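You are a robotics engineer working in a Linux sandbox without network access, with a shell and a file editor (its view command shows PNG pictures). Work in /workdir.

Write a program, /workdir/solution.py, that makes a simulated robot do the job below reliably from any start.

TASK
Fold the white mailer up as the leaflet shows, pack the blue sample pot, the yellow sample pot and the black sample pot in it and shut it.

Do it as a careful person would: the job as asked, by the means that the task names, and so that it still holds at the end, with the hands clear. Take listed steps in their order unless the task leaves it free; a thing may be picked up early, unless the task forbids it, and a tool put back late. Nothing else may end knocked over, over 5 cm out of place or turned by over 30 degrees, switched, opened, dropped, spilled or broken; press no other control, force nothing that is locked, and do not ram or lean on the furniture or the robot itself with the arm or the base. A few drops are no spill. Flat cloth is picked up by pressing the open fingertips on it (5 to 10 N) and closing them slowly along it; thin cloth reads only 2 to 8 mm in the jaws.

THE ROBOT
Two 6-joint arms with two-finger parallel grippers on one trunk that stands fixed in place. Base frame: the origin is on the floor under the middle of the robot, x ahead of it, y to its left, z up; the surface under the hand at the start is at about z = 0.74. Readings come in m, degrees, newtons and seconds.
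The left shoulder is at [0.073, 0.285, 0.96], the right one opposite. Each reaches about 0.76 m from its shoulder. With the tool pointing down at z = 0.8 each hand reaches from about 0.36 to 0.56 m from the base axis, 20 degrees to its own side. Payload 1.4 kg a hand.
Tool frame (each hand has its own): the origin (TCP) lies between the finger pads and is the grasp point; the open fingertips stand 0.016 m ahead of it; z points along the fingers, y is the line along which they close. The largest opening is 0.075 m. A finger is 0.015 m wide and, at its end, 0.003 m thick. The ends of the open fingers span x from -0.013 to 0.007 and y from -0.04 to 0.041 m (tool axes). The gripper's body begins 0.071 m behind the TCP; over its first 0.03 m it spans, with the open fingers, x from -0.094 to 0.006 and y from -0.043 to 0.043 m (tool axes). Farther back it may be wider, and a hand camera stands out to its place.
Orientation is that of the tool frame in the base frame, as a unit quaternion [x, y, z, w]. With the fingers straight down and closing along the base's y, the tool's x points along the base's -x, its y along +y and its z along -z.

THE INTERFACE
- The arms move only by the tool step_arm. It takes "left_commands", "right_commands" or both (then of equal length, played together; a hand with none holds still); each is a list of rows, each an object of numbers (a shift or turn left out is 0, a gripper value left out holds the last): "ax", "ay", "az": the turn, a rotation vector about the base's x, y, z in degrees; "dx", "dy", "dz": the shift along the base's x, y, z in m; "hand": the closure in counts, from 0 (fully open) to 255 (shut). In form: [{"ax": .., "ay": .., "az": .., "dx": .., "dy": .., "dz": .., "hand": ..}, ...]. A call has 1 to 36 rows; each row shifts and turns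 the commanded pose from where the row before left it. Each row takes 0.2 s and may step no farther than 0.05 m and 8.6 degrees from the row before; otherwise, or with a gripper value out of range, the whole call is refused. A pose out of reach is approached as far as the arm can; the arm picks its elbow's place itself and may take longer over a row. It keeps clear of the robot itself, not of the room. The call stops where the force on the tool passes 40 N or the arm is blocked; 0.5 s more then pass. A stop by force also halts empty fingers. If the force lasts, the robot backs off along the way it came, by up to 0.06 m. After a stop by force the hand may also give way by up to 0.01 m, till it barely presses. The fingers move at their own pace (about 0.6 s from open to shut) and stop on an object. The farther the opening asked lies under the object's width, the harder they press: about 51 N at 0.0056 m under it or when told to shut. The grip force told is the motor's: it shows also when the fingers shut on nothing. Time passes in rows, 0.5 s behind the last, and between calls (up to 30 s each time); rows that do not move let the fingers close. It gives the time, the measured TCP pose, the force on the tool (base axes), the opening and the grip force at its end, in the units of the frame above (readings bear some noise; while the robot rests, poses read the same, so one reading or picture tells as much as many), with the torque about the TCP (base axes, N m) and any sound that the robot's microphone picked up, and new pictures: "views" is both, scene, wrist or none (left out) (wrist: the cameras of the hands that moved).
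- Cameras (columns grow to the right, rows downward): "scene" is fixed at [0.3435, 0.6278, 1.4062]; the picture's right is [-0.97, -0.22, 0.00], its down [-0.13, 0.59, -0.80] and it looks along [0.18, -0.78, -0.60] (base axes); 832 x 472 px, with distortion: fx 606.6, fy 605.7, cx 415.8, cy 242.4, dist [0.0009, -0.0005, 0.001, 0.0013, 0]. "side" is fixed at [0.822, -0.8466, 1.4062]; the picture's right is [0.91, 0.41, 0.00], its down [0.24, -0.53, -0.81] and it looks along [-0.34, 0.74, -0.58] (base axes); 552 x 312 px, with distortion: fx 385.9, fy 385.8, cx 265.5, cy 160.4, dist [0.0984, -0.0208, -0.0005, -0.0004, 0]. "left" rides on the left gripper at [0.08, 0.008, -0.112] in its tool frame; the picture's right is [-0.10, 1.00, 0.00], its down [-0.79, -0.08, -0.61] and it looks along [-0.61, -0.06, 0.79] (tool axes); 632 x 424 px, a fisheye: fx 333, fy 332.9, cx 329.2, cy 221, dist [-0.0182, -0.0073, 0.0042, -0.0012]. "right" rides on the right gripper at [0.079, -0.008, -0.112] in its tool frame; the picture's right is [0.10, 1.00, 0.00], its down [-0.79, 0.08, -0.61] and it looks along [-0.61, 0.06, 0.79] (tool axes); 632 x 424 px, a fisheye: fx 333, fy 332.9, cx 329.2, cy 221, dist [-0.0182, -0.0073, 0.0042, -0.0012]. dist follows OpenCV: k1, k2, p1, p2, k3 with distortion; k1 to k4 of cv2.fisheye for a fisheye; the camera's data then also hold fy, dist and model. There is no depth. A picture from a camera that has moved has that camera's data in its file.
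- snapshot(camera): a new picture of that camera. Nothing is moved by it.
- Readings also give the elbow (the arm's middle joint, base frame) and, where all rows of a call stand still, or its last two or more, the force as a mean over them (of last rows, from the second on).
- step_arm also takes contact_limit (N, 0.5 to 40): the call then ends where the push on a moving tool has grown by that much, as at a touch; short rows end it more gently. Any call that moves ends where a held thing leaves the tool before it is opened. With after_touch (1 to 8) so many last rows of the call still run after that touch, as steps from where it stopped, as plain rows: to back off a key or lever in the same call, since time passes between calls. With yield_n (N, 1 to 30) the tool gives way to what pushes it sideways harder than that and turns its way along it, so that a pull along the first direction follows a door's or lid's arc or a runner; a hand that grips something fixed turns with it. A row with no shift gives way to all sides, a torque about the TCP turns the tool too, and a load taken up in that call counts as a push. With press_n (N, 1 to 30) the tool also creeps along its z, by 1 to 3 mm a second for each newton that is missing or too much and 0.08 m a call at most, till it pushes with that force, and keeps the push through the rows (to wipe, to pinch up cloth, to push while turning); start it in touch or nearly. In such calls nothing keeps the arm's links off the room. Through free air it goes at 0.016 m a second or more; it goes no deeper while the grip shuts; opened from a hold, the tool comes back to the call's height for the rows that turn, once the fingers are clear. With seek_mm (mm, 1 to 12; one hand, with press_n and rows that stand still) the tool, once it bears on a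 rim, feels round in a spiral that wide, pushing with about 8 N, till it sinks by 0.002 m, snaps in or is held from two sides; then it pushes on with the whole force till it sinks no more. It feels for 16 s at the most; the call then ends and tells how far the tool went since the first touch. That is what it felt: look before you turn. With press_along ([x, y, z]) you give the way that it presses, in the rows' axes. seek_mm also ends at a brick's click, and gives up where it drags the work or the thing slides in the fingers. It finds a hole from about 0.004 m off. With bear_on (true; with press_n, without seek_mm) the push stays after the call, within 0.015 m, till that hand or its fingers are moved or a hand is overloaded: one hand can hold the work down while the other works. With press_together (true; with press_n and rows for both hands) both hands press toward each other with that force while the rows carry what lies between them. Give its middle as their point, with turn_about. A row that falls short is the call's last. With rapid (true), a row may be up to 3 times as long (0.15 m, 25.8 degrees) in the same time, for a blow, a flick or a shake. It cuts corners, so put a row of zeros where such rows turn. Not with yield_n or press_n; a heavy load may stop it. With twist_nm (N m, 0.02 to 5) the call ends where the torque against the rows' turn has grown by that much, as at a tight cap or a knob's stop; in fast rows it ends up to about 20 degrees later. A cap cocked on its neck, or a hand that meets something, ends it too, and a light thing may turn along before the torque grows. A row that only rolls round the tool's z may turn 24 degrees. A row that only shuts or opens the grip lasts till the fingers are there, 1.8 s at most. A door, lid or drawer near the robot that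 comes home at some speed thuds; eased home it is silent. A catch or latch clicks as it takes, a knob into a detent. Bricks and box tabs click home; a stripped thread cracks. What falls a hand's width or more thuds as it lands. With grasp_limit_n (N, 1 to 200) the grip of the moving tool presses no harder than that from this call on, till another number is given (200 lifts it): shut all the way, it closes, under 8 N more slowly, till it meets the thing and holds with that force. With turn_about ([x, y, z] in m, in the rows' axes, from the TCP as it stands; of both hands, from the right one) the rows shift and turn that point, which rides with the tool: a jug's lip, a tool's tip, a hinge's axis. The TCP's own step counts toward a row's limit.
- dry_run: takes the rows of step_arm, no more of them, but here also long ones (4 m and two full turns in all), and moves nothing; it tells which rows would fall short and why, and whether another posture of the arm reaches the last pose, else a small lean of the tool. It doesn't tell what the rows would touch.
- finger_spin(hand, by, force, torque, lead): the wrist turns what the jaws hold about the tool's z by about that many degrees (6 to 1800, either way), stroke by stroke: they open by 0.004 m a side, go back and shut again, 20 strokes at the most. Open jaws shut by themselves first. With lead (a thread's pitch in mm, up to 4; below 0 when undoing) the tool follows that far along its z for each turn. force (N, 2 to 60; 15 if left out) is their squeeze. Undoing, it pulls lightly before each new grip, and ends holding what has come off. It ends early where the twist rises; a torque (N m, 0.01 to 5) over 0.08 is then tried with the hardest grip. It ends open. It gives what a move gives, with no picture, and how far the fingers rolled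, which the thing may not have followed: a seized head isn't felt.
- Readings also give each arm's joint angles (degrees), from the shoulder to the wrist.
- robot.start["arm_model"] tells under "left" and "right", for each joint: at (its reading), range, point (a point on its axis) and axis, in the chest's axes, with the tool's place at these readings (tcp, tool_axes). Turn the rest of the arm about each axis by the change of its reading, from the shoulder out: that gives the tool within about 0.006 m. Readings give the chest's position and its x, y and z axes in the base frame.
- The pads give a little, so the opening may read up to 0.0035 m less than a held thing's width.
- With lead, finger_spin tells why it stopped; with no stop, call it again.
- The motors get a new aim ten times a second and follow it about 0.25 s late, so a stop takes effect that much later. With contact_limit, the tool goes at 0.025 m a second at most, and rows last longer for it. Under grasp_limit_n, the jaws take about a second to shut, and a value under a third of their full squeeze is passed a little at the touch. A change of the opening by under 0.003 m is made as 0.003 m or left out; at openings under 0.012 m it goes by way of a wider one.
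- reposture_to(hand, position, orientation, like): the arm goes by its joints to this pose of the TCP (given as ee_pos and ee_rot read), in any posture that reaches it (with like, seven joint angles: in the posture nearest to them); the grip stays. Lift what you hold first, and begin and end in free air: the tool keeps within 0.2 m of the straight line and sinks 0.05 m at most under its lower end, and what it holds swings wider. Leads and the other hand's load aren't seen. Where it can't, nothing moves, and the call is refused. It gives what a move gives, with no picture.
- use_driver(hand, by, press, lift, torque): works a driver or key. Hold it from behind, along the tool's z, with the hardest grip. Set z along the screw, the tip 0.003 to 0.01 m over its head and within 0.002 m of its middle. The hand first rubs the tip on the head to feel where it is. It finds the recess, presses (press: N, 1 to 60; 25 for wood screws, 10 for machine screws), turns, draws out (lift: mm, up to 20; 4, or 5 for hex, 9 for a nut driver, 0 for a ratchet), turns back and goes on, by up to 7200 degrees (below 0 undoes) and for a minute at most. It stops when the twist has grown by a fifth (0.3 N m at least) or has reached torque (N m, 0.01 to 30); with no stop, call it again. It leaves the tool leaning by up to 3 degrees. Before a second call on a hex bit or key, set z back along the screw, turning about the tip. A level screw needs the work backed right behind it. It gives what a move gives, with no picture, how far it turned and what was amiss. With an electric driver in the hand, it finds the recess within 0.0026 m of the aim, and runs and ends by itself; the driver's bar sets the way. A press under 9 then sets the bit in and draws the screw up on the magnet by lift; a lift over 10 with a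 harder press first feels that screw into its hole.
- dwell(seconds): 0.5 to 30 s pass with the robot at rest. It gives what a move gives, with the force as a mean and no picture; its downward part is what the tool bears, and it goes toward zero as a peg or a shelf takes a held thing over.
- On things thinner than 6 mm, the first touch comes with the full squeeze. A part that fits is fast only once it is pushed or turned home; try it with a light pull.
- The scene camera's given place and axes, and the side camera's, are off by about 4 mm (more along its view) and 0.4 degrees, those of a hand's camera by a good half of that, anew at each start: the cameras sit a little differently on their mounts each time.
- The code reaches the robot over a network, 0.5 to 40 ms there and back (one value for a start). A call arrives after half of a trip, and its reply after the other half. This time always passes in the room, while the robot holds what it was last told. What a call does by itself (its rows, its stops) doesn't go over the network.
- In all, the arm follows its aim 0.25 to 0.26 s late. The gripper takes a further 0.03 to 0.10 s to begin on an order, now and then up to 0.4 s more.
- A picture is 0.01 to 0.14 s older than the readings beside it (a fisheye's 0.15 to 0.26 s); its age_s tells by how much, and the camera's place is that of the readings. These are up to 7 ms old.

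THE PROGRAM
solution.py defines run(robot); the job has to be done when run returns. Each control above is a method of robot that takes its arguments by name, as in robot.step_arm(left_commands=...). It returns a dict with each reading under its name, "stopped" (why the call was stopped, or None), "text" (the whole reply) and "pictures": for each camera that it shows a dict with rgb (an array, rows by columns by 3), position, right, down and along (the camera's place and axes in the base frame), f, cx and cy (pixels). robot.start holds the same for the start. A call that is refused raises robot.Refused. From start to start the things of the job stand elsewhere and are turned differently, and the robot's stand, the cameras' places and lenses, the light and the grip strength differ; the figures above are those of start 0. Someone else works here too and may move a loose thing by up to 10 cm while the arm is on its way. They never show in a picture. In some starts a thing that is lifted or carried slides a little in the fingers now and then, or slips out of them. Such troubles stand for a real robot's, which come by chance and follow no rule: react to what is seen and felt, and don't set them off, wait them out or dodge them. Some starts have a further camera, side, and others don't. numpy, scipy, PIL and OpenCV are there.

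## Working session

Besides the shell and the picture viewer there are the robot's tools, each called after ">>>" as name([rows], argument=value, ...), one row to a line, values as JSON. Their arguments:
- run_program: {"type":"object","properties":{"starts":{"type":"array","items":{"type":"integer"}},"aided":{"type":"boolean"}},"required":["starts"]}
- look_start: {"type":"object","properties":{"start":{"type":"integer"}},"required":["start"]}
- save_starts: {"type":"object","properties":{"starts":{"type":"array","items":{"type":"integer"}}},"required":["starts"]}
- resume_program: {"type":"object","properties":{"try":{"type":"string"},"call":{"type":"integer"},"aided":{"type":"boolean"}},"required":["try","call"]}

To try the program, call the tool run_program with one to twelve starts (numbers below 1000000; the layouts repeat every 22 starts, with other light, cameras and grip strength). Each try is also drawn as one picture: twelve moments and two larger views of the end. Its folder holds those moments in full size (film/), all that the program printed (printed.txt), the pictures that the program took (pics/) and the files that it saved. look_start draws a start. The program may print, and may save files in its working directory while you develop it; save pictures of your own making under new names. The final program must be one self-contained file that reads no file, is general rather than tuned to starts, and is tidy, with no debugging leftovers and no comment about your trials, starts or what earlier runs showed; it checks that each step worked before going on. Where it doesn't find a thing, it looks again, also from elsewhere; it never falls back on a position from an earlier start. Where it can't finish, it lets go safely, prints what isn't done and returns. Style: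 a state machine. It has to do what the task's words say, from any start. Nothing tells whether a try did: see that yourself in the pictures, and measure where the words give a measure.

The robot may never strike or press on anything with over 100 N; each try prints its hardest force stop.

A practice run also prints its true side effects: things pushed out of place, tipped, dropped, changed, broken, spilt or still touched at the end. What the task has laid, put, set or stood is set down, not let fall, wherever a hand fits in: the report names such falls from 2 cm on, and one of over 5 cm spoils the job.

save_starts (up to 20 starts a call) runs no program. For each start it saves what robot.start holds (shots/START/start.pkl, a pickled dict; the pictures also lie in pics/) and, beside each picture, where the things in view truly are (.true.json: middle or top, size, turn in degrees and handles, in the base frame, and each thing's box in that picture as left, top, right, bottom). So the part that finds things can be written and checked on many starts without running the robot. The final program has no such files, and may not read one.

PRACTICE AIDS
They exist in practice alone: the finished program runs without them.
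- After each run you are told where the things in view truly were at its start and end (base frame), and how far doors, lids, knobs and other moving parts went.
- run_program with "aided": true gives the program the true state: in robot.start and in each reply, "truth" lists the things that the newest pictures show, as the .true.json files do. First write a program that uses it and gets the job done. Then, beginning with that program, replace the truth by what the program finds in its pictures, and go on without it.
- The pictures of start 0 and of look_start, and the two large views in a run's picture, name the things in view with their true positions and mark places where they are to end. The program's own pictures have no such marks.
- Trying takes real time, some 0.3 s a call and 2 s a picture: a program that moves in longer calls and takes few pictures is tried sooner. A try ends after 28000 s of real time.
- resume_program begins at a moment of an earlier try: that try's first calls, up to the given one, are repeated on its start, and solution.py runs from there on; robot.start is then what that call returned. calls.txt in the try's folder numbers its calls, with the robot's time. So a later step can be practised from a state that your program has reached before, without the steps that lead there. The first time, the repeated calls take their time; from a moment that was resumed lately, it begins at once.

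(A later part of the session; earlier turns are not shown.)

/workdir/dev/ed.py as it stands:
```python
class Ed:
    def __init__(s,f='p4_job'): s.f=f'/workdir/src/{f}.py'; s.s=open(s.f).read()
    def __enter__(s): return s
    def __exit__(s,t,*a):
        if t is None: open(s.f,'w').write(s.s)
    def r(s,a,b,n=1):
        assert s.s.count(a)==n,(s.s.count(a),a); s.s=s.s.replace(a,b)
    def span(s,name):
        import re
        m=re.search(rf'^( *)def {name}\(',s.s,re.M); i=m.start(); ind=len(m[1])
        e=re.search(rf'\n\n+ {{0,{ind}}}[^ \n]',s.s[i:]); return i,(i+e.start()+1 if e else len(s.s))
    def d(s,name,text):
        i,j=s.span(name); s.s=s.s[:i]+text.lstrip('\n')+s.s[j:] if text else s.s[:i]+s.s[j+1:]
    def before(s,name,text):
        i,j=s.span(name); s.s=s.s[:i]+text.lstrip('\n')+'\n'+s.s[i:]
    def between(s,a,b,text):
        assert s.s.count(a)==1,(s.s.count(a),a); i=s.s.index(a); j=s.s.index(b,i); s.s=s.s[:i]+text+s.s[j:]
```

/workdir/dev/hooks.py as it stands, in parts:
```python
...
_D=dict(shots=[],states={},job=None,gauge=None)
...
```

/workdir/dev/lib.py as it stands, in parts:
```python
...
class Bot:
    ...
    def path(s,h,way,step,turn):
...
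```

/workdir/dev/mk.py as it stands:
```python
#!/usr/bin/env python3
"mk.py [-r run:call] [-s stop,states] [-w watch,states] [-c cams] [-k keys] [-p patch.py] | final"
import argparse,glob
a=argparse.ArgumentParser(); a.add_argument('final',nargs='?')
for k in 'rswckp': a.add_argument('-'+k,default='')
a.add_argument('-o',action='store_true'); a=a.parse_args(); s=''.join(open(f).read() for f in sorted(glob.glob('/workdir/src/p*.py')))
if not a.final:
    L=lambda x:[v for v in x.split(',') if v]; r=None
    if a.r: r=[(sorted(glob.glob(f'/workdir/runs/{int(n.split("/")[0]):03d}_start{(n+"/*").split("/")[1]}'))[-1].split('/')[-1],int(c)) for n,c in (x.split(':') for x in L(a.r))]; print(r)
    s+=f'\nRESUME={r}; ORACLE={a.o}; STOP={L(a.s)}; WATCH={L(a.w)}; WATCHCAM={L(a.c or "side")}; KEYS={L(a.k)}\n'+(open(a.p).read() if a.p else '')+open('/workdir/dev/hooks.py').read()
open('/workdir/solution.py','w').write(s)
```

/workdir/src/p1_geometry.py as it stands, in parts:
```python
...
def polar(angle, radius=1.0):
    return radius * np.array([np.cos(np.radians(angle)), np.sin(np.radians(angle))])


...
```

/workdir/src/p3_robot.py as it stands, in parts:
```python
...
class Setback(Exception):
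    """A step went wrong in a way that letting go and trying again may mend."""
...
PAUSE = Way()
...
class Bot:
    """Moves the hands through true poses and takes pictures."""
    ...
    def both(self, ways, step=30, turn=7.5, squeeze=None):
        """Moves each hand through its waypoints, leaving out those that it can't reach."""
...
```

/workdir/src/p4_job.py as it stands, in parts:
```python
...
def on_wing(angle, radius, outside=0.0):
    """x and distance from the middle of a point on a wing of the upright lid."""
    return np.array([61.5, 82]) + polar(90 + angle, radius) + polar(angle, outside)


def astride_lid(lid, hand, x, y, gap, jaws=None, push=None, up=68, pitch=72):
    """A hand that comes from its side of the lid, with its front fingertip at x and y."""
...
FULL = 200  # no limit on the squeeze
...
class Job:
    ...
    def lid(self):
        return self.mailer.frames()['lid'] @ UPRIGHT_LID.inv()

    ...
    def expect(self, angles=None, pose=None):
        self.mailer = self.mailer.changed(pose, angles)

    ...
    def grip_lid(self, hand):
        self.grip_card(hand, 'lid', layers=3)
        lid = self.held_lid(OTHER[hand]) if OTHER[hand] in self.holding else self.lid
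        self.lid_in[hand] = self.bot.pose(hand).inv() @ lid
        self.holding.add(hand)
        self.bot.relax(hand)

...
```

```bash
cd /workdir; cat > dev/j.sh <<'E'
#!/bin/bash
# j.sh run [width]: log with truth joined to its line
d=$(ls -dv /workdir/runs/$(printf %03d ${1%/*})_start$( [[ $1 == */* ]] && echo ${1#*/} || echo '*') | tail -1)
awk '/^      true/{sub(/^ +true/,"");printf " |%s",$0;next}{printf "\n%s",$0}END{print ""}' $d/log.txt | sed 's/^ *//; s/ F([^)]*)//g' | cut -c1-${2:-175}
E
chmod +x dev/j.sh; dev/j.sh 88
```

```text
resume ('086_start1', 400) 0.1
#400 t=0 real=0 == fold_wings right
#400 t=0 real=0 == take_lid right
#401 l(-95 142 189) o(-56 28 -0.2) e(-0 1 -1) w74.8 r(-80 -152 186) o(64 27 -0.4) e(-5 1 -3) w75.0
#403 look (392 8 -4) moved(0 -0 -0) sup 0.84 err[0.3 0.6 0.5] bw 92/0 l -4/-1 lfe 90/0 lbe 90/0 lW -0/1 lwt 97/82 liw 81/97 rfe 90/0 rbe 90/0 rW 1/1 rwt 95/81 riw 83/98
#404 l(-85 346 160) o(4 15 -0.3) e(1 -0 -0) w74.8 r(-43 -371 156) o(5 14 0.3) e(-6 1 -4) w75.0 | [0.3 0.6 0.5] 0 l -1 tf 0 lW 1 rW 1
#406 r(57 -65 128) o(90 71 1.4) e(-4 -1 -4) w30.0 | [0.3 0.6 0.4] 0 l -1 tf 0 lW 1 rW 1
#408 r(58 -64 128) o(90 71 1.3) e(-3 -1 -4) w2.2 | [-2.7  0.3  0.5] 0 l -1 tf 0 lW 1 rW 1
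#410 r(57 -64 129) o(91 70 -0.3) e(-0 0 1) w2.2 | [-1.7  0.4  0.6] 0 l 0 tf 0 lW 1 rW 0
#411 t=708 real=13 == fold_wings right
#412 l(60 116 127) o(-89 66 -0.6) e(1 2 -4) w27.9 | [-1.7  0.4  0.5] 0 l 0 tf 0 lW 1 rW 0
#414 l(58 116 127) o(-89 66 -0.3) e(0 1 -3) w2.1 | [-2.8  1.3  0.4] 0 l -0 tf 0 lW 1 rW -0
#416 l(28 74 129) o(18 65 0.5) e(-1 1 -1) w2.5 | [-1.7  0.4 -0.5] 0 l -1 tf 0 lW 108 rW -2
#418 l(-13 133 156) o(-33 66 -0.4) e(3 0 -1) w24.1 | [ 0.3  0.6 -0.6] 0 l -0 tf 0 lW 54 rW -2
#420 l(79 122 127) o(-90 72 -0.9) e(-0 1 -4) w64.1 | [ 0.3  0.6 -0.5] 0 l -0 tf 0 lW 54 rW -2
#422 l(58 68 127) o(-89 72 -0.4) e(-0 8 -8) w42.1 | [ 0.3  0.6 -0.4] 0 l -0 tf 0 lW 120 rW -2
#424 l(55 57 125) o(-88 71 -1.8) e(-0 10 -6) w14.4 | [-0.6 -0.5  0.4] 0 l -0 tf 0 lW 156 rW -1
#426 l(58 52 125) o(-89 71 -1.3) e(-2 8 -6) w6.2 | [-1.6 -0.6  0.5] 0 l -0 tf 0 lW 172 rW -1
#428 l(58 52 125) o(-89 71 -1.3) e(-2 8 -6) w6.2 | [-1.6 -0.6  0.5] 0 l -0 tf 0 lW 172 rW -1
#430 l(59 54 125) o(-89 71 -0.9) e(0 1 -0) w6.2 | [-1.6 -0.6  0.5] 0 l -0 tf 0 lW 172 rW -1
#432 r(49 -152 143) o(91 53 0.3) e(-7 -1 -6) w26.3 | [-1.2 -6.6  2.5] 0 l -1 tf 0 lW 172 rW 1
#434 r(54 -117 130) o(90 64 -0.4) e(-4 1 -0) w29.3 | [-1.2 -6.6  2.7] 0 l -1 tf 0 lW 172 rW 1
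#436 r(58 -119 128) o(89 64 -0.5) e(0 -0 -2) w2.5 | [-1.2 -6.6  2.3] 0 l -1 tf 0 lW 172 rW 5
#438 r(25 -74 130) o(-17 65 0.0) e(-3 2 -0) w2.4 | [-2.1 -7.6  1.6] 0 l -1 tf 0 lW 172 rW 108
#440 r(-19 -136 153) o(34 64 -0.7) e(-4 -0 -4) w24.4 | [-1.2 -6.6  2.5] 0 l -1 tf 0 lW 172 rW 54
#442 r(69 -127 126) o(90 70 0.2) e(-6 -0 -6) w64.4 | [-1.2 -6.6  2.8] 0 l -1 tf 0 lW 172 rW 54
#444 r(49 -70 128) o(89 70 -1.5) e(-7 -4 -8) w42.4 | [ 0.7 -5.4  3.5] 0 l -1 tf 0 lW 172 rW 111
#446 r(60 -65 128) o(87 69 -1.9) e(7 -13 -4) w14.6 | [ 0.3 -0.4  3.2] 0 l -1 tf 0 lW 172 rW 139
#448 r(65 -63 128) o(86 69 -2.0) e(7 -13 -4) w8.0 | [2.3 0.7 3.5] 0 l -1 tf 0 lW 172 rW 160
#450 r(65 -63 128) o(86 69 -2.0) e(7 -13 -4) w8.0 | [2.3 0.7 3.5] 0 l -1 tf 0 lW 172 rW 160
#452 r(65 -63 128) o(86 68 -3.4) e(1 0 1) w8.0 | [2.3 0.7 3.5] 0 l -1 tf 0 lW 172 rW 162
#453 t=760 real=117 == check_wings right
#454 r(61 -64 126) o(89 69 -1.3) e(2 -4 -4) w14.3 | [2.3 0.7 3.6] 0 l -1 tf 0 lW 172 rW 136
#456 r(63 -66 127) o(89 69 -1.4) e(4 -5 -4) w5.5 | [0.3 0.6 3.2] 0 l -1 tf 0 lW 172 rW 166
#458 r(64 -65 126) o(89 68 -2.8) e(1 -0 0) w5.7 | [0.3 0.6 3.2] 0 l -1 tf 0 lW 172 rW 167
#460 l(55 151 142) o(-90 56 -0.9) e(0 -0 -5) w26.3 | [ 6.5 10.1 -2.5] 0 l 2 tf 0 lW 104 rW 172
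#462 l(-88 144 190) o(-57 28 0.1) e(3 1 -0) w75.0
#464 look (400 16 -7) moved(12 6 -4) sup 0.77 err[-0.4  2.1  0.5] lbe 90/0 lW 106/104 lwt 98/82 liw 85/97 rW 174/172 rwt 90/81 riw 86/98
#464 t=773 real=144 == tuck_in right
#465 l(-109 331 159) o(7 15 -0.2) e(3 -1 -1) w75.0 | [ 0.6  2.2 -0.2] 0 l 2 tf 0 lW 104 rW 172
#467 r(110 -6 127) o(112 68 -0.5) e(-5 -0 1) w2.7 | [32.  38.8 19.6] 0 l 0 tf 0 lW 104 rW 172
#469 r(58 -23 95) o(115 63 -59.4) e(-6 0 0) w2.7 | [33.7 41.  18.8] 0 l 58 tf 0 lW 103 rW 172
#471 l(-64 -33 147) o(0 9 0.4) e(1 1 -4) w0.0 | [-0.6  2.6 -0.4] 0 l 58 tf 0 lW 103 rW 172
#473 l(-71 -33 135) o(0 15 0.1) e(2 -0 12) w0.0 r(1 -66 94) o(97 62 -59.6) e(-5 1 -1) w2.7 | [-0.6  2.6 -0.3] 0 l 59 tf 12 lW 103 rW 172
#475 l(-62 -31 94) o(0 40 0.9) e(-12 2 4) w0.0 r(-0 -66 92) o(98 61 -60.7) e(12 -8 6) w2.8 | [-0.6  2.6 -0.3] 0 l 61 tf 87 lW 103 rW 172
#477 l(-50 -36 84) o(-0 50 -0.5) e(-17 -1 -10) w0.0 r(1 -66 93) o(98 62 -60.1) e(17 -10 10) w2.7 | [ 0.6  3.4 -0.6] 0 l 60 tf 115 lW 103 rW 172
#479 l(-49 -35 84) o(-0 50 0.1) e(-19 0 -15) w0.0 r(1 -66 94) o(98 62 -60.1) e(17 -10 10) w2.7 | [ 0.6  3.4 -0.6] 0 l 60 tf 115 lW 103 rW 172
#481 l(-52 -37 75) o(-0 50 -0.2) e(-18 1 -12) w0.0 r(-2 -67 83) o(99 59 -71.0) e(19 -11 12) w2.7 | [ 4.5  2.6 -1.5] 0 l 70 tf 112 lW 103 rW 172
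#483 l(-71 -33 79) o(0 50 0.1) e(3 1 -3) w0.0 r(0 -68 83) o(100 57 -72.0) e(-2 0 -1) w2.7 | [ 6.3  1.2 -1.6] 0 l 71 tf 103 lW 103 rW 172
#484 t=795 real=185 == shut_lid right
#485 l(-28 3 98) o(0 15 0.5) e(4 0 3) w0.0 | [5.6 0.5 0.1] 0 l 71 tf 103 lW 103 rW 172
#487 r(-22 -148 91) o(94 50 -70.9) e(-5 1 -6) w35.7 | [ 4.6  0.7 -0.7] 0 l 71 tf 103 lW 103 rW 103
#489 l(-36 3 60) o(0 15 0.8) e(13 -10 18) w0.0 | [ 4.6  0.7 -0.9] 0 l 91 tf 89 lW 103 rW 103
#492 l(-35 3 131) o(0 14 0.8) e(2 2 -5) w0.0 | [ 4.6  0.7 -0.9] 0 l 91 tf 89 lW 103 rW 103
#493 t=813 real=207 == check right
#495 l(-55 160 189) o(-70 28 0.1) e(2 -0 -1) w74.8 r(-117 -130 186) o(50 27 -0.3) e(-6 -1 -4) w74.8
#497 look (444 54 10) moved(5 2 -1) sup 0.80 err[-0.6 -1.   0.1] l 84/91 lbe 90/0 lW 87/103 lwt 102/82 liw 86/97 rW 84/103 rwt 96/81 riw 86/98
MISFIT l 84/91 lW 87/103 rW 84/103 
#498 l(-61 321 160) o(-10 15 -0.2) e(1 -0 -1) w74.8 r(-187 -388 155) o(-9 14 0.2) e(-5 0 -5) w74.8
#498 t=825 real=216 == shut_lid right
#499 l(-31 1 89) o(-0 15 -0.7) e(3 1 3) w0.0 | [-0.6 -1.   0.1] 0 l 91 tf 89 lW 103 rW 103
#501 l(-41 9 59) o(0 13 1.7) e(8 -5 18) w0.0 | [-0.6 -1.   0.1] 0 l 91 tf 88 lW 103 rW 103
#504 l(-37 3 131) o(0 14 0.5) e(-0 2 -5) w0.0 | [-0.6 -1.   0.1] 0 l 91 tf 88 lW 103 rW 103
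#505 t=841 real=232 == check right
#507 l(-57 157 189) o(-69 28 0.1) e(2 -2 -1) w74.5 r(-116 -132 183) o(51 26 -0.4) e(-7 -1 -6) w74.8
#509 look (444 53 10) moved(-0 -0 -0) sup 0.80 err[-0.5 -0.9  0.1] l 84/91 lbe 90/0 lW 93/103 lwt 104/82 liw 84/97 rW 84/103 rwt 101/81 riw 87/98
MISFIT l 84/91 lW 93/103 rW 84/103 
#510 l(-63 321 160) o(-10 15 -0.3) e(-1 -0 0) w74.5 r(-188 -387 155) o(-8 14 0.3) e(-6 1 -4) w74.8
DONE
#510 t=853 real=241 end
```

```bash
cd /workdir; cat > /tmp/e.py <<'E'
import sys; sys.path.insert(0,'/workdir/dev')
from ed import Ed
with Ed('p4_job') as e:
    e.d('pinch_wings','''
    def pinch_wings(self, lid, *hands):
        """Sweeps bent wings flat on the lid with a fingertip, and keeps hold of wing and lid."""
        def sweep(*stages, **options):
            self.bot.both({hand: [astride_lid(lid, hand, x, y, gap, gap * (gap > 4), (0, -push))
                                  for x, y, gap, push in stages] + [PAUSE] for hand in hands},
                          **options)

        sweep((48, 168, 24, 0), (48, 165, 64, 0), (48, 122, 64, 0), squeeze=FULL)
        sweep((39, 105, 64, 0), (34, 92, 64, 0.8), (32, 82, 60, 2.2), (33, 71, 52, 3.2),
              (35, 60, 42, 4), (38, 52, 28, 4), (43, 48, 20, 3.5), (48, 46, 14, 2.5), step=7)
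        sweep((57, 46, 4, 1.5), step=6, squeeze=10)
        for hand in hands:
            self.expect({hand + ' wing': 172})
            self.grip_lid(hand)
''')
    e.r('''def on_wing(angle, radius, outside=0.0):
    """x and distance from the middle of a point on a wing of the upright lid."""
    return np.array([61.5, 82]) + polar(90 + angle, radius) + polar(angle, outside)


''','')
    e.r("x, y = on_wing(angle, radius)","x, y = np.array([61.5, 82]) + polar(90 + angle, radius)")
E
python3 /tmp/e.py
cat > dev/pa.py <<'E'
# inject: a setback in the middle of the tuck, once
_ob=Bot.both
def _both(s,ways,**k):
    _ob(s,ways,**k); j=_D['job']
    if j.state=='tuck_in' and len(ways)==2:
        _D['k']=_D.get('k',0)+1
        if _D['k']==3: raise Setback('injected')
Bot.both=_both
E
python3 dev/mk.py -r 86/1:400 -w take_lid,fold_wings,check_wings,tuck_in,shut_lid -c scene -k l,lW,rW,tf -p dev/pa.py
```

```text
[('086_start1', 400)]
```

>>> resume_program(try="086_start1", call=400, aided=true)

```text
start 1: the program ran to its end; ended at 1115 s after 390 calls; force stops 0; side effects: none; picture: runs/089_start1/film.png
truly, at the start (base frame, m): white mailer middle [0.452, 0.123, 0.741], turned -71.0 degrees; blue sample pot middle [0.558, 0.372, 0.752], turned -11.0 degrees; white mailer inside top [0.456, 0.125, 0.743], turned -71.0 degrees; yellow sample pot middle [0.564, -0.135, 0.752], turned 113.0 degrees; black sample pot middle [0.472, -0.194, 0.752], turned -176.0 degrees; white mailer left front ear middle [0.326, 0.203, 0.741], turned to -0.0 degrees (shut 90.0, open 0.0); white mailer left wall top middle [0.399, 0.274, 0.741], turned to 0.0 degrees (shut 90.0, open 0.0); white mailer left outer wall middle [0.41, 0.241, 0.741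], turned to 0.0 degrees (shut 90.0, open 0.0); white mailer left inner wall middle [0.387, 0.306, 0.741], turned to 0.0 degrees (shut 90.0, open 0.0); white mailer front wall middle [0.365, 0.092, 0.741], turned to 0.0 degrees (shut 90.0, open 0.0); white mailer left back ear middle [0.499, 0.264, 0.741], turned to 0.0 degrees (shut 90.0, open 0.0); white mailer back wall middle [0.54, 0.154, 0.741], turned to -0.0 degrees (shut 90.0, open 0.0); white mailer right front ear middle [0.405, -0.018, 0.741], turned to -0.0 degrees (shut 90.0, open 0.0); white mailer left lid wing middle [0.592, 0.284, 0.741], turned to 0.0 degrees (shut 90.0, open 0.0); white mailer right outer wall middle [0.494, 0.005, 0.741], turned to 0.0 degrees (shut 90.0, open 0.0); white mailer lid middle [0.626, 0.185, 0.741], turned to -0.0 degrees (shut 90.0, open 0.0)
truly, at the end (base frame, m): white mailer middle [0.415, 0.081, 0.741], turned -81.0 degrees; blue sample pot middle [0.431, 0.108, 0.755], turned -10.0 degrees; white mailer inside top [0.419, 0.081, 0.743], turned -81.0 degrees; yellow sample pot middle [0.439, 0.048, 0.755], turned 107.0 degrees; black sample pot middle [0.387, 0.073, 0.755], turned 179.0 degrees; white mailer left lid wing middle [0.413, 0.158, 0.847], turned to 103.1 degrees (shut 90.0, open 0.0); white mailer left wall top middle [0.4, 0.17, 0.805], turned to 82.1 degrees (shut 90.0, open 0.0); white mailer left outer wall middle [0.4, 0.173, 0.773], turned to 89.6 degrees (shut 90.0, open 0.0); white mailer left inner wall middle [0.401, 0.166, 0.774], turned to 97.2 degrees (shut 90.0, open 0.0); white mailer tuck flap middle [0.391, 0.077, 0.918], turned to 42.9 degrees (shut 90.0, open 0.0); white mailer lid middle [0.446, 0.086, 0.857], turned to 28.3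 degrees (shut 90.0, open 0.0); white mailer front wall middle [0.354, 0.071, 0.773], turned to 89.8 degrees (shut 90.0, open 0.0); white mailer back wall middle [0.475, 0.09, 0.773], turned to 90.7 degrees (shut 90.0, open 0.0); white mailer right wall top middle [0.429, -0.008, 0.805], turned to 80.8 degrees (shut 90.0, open 0.0); white mailer right lid wing middle [0.438, 0.007, 0.847], turned to 103.5 degrees (shut 90.0, open 0.0); white mailer right outer wall middle [0.429, -0.012, 0.773], turned to 89.6 degrees (shut 90.0, open 0.0)
truly, parts that move: white mailer left front ear turns from 90 (shut) to 0 (open) degrees: -0 at the start, -0 to 89.6 on the way, 89.5 at the end; white mailer left wall top turns from 90 (shut) to 0 (open) degrees: 0 at the start, 0 to 82.1 on the way, 82.1 at the end; white mailer left outer wall turns from 90 (shut) to 0 (open) degrees: 0 at the start, 0 to 89.6 on the way, 89.6 at the end; white mailer left inner wall turns from 90 (shut) to 0 (open) degrees: 0 at the start, 0 to 97.2 on the way, 97.2 at the end; white mailer front wall turns from 90 (shut) to 0 (open) degrees: 0 at the start, 0 to 89.8 on the way, 89.8 at the end; white mailer left back ear turns from 90 (shut) to 0 (open) degrees: 0 at the start, 0 to 89.6 on the way, 89.6 at the end; white mailer back wall turns from 90 (shut) to 0 (open) degrees: -0 at the start, -0 to 91.2 on the way, 90.7 at the end; white mailer right front ear turns from 90 (shut) to 0 (open) degrees: -0 at the start, -0 to 89.5 on the way, 89.5 at the end
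      true [ 1.8 11.4  2. ] 0 l 28 tf 43 lW 103 rW 104 #790 t=1115 real=659 end
```

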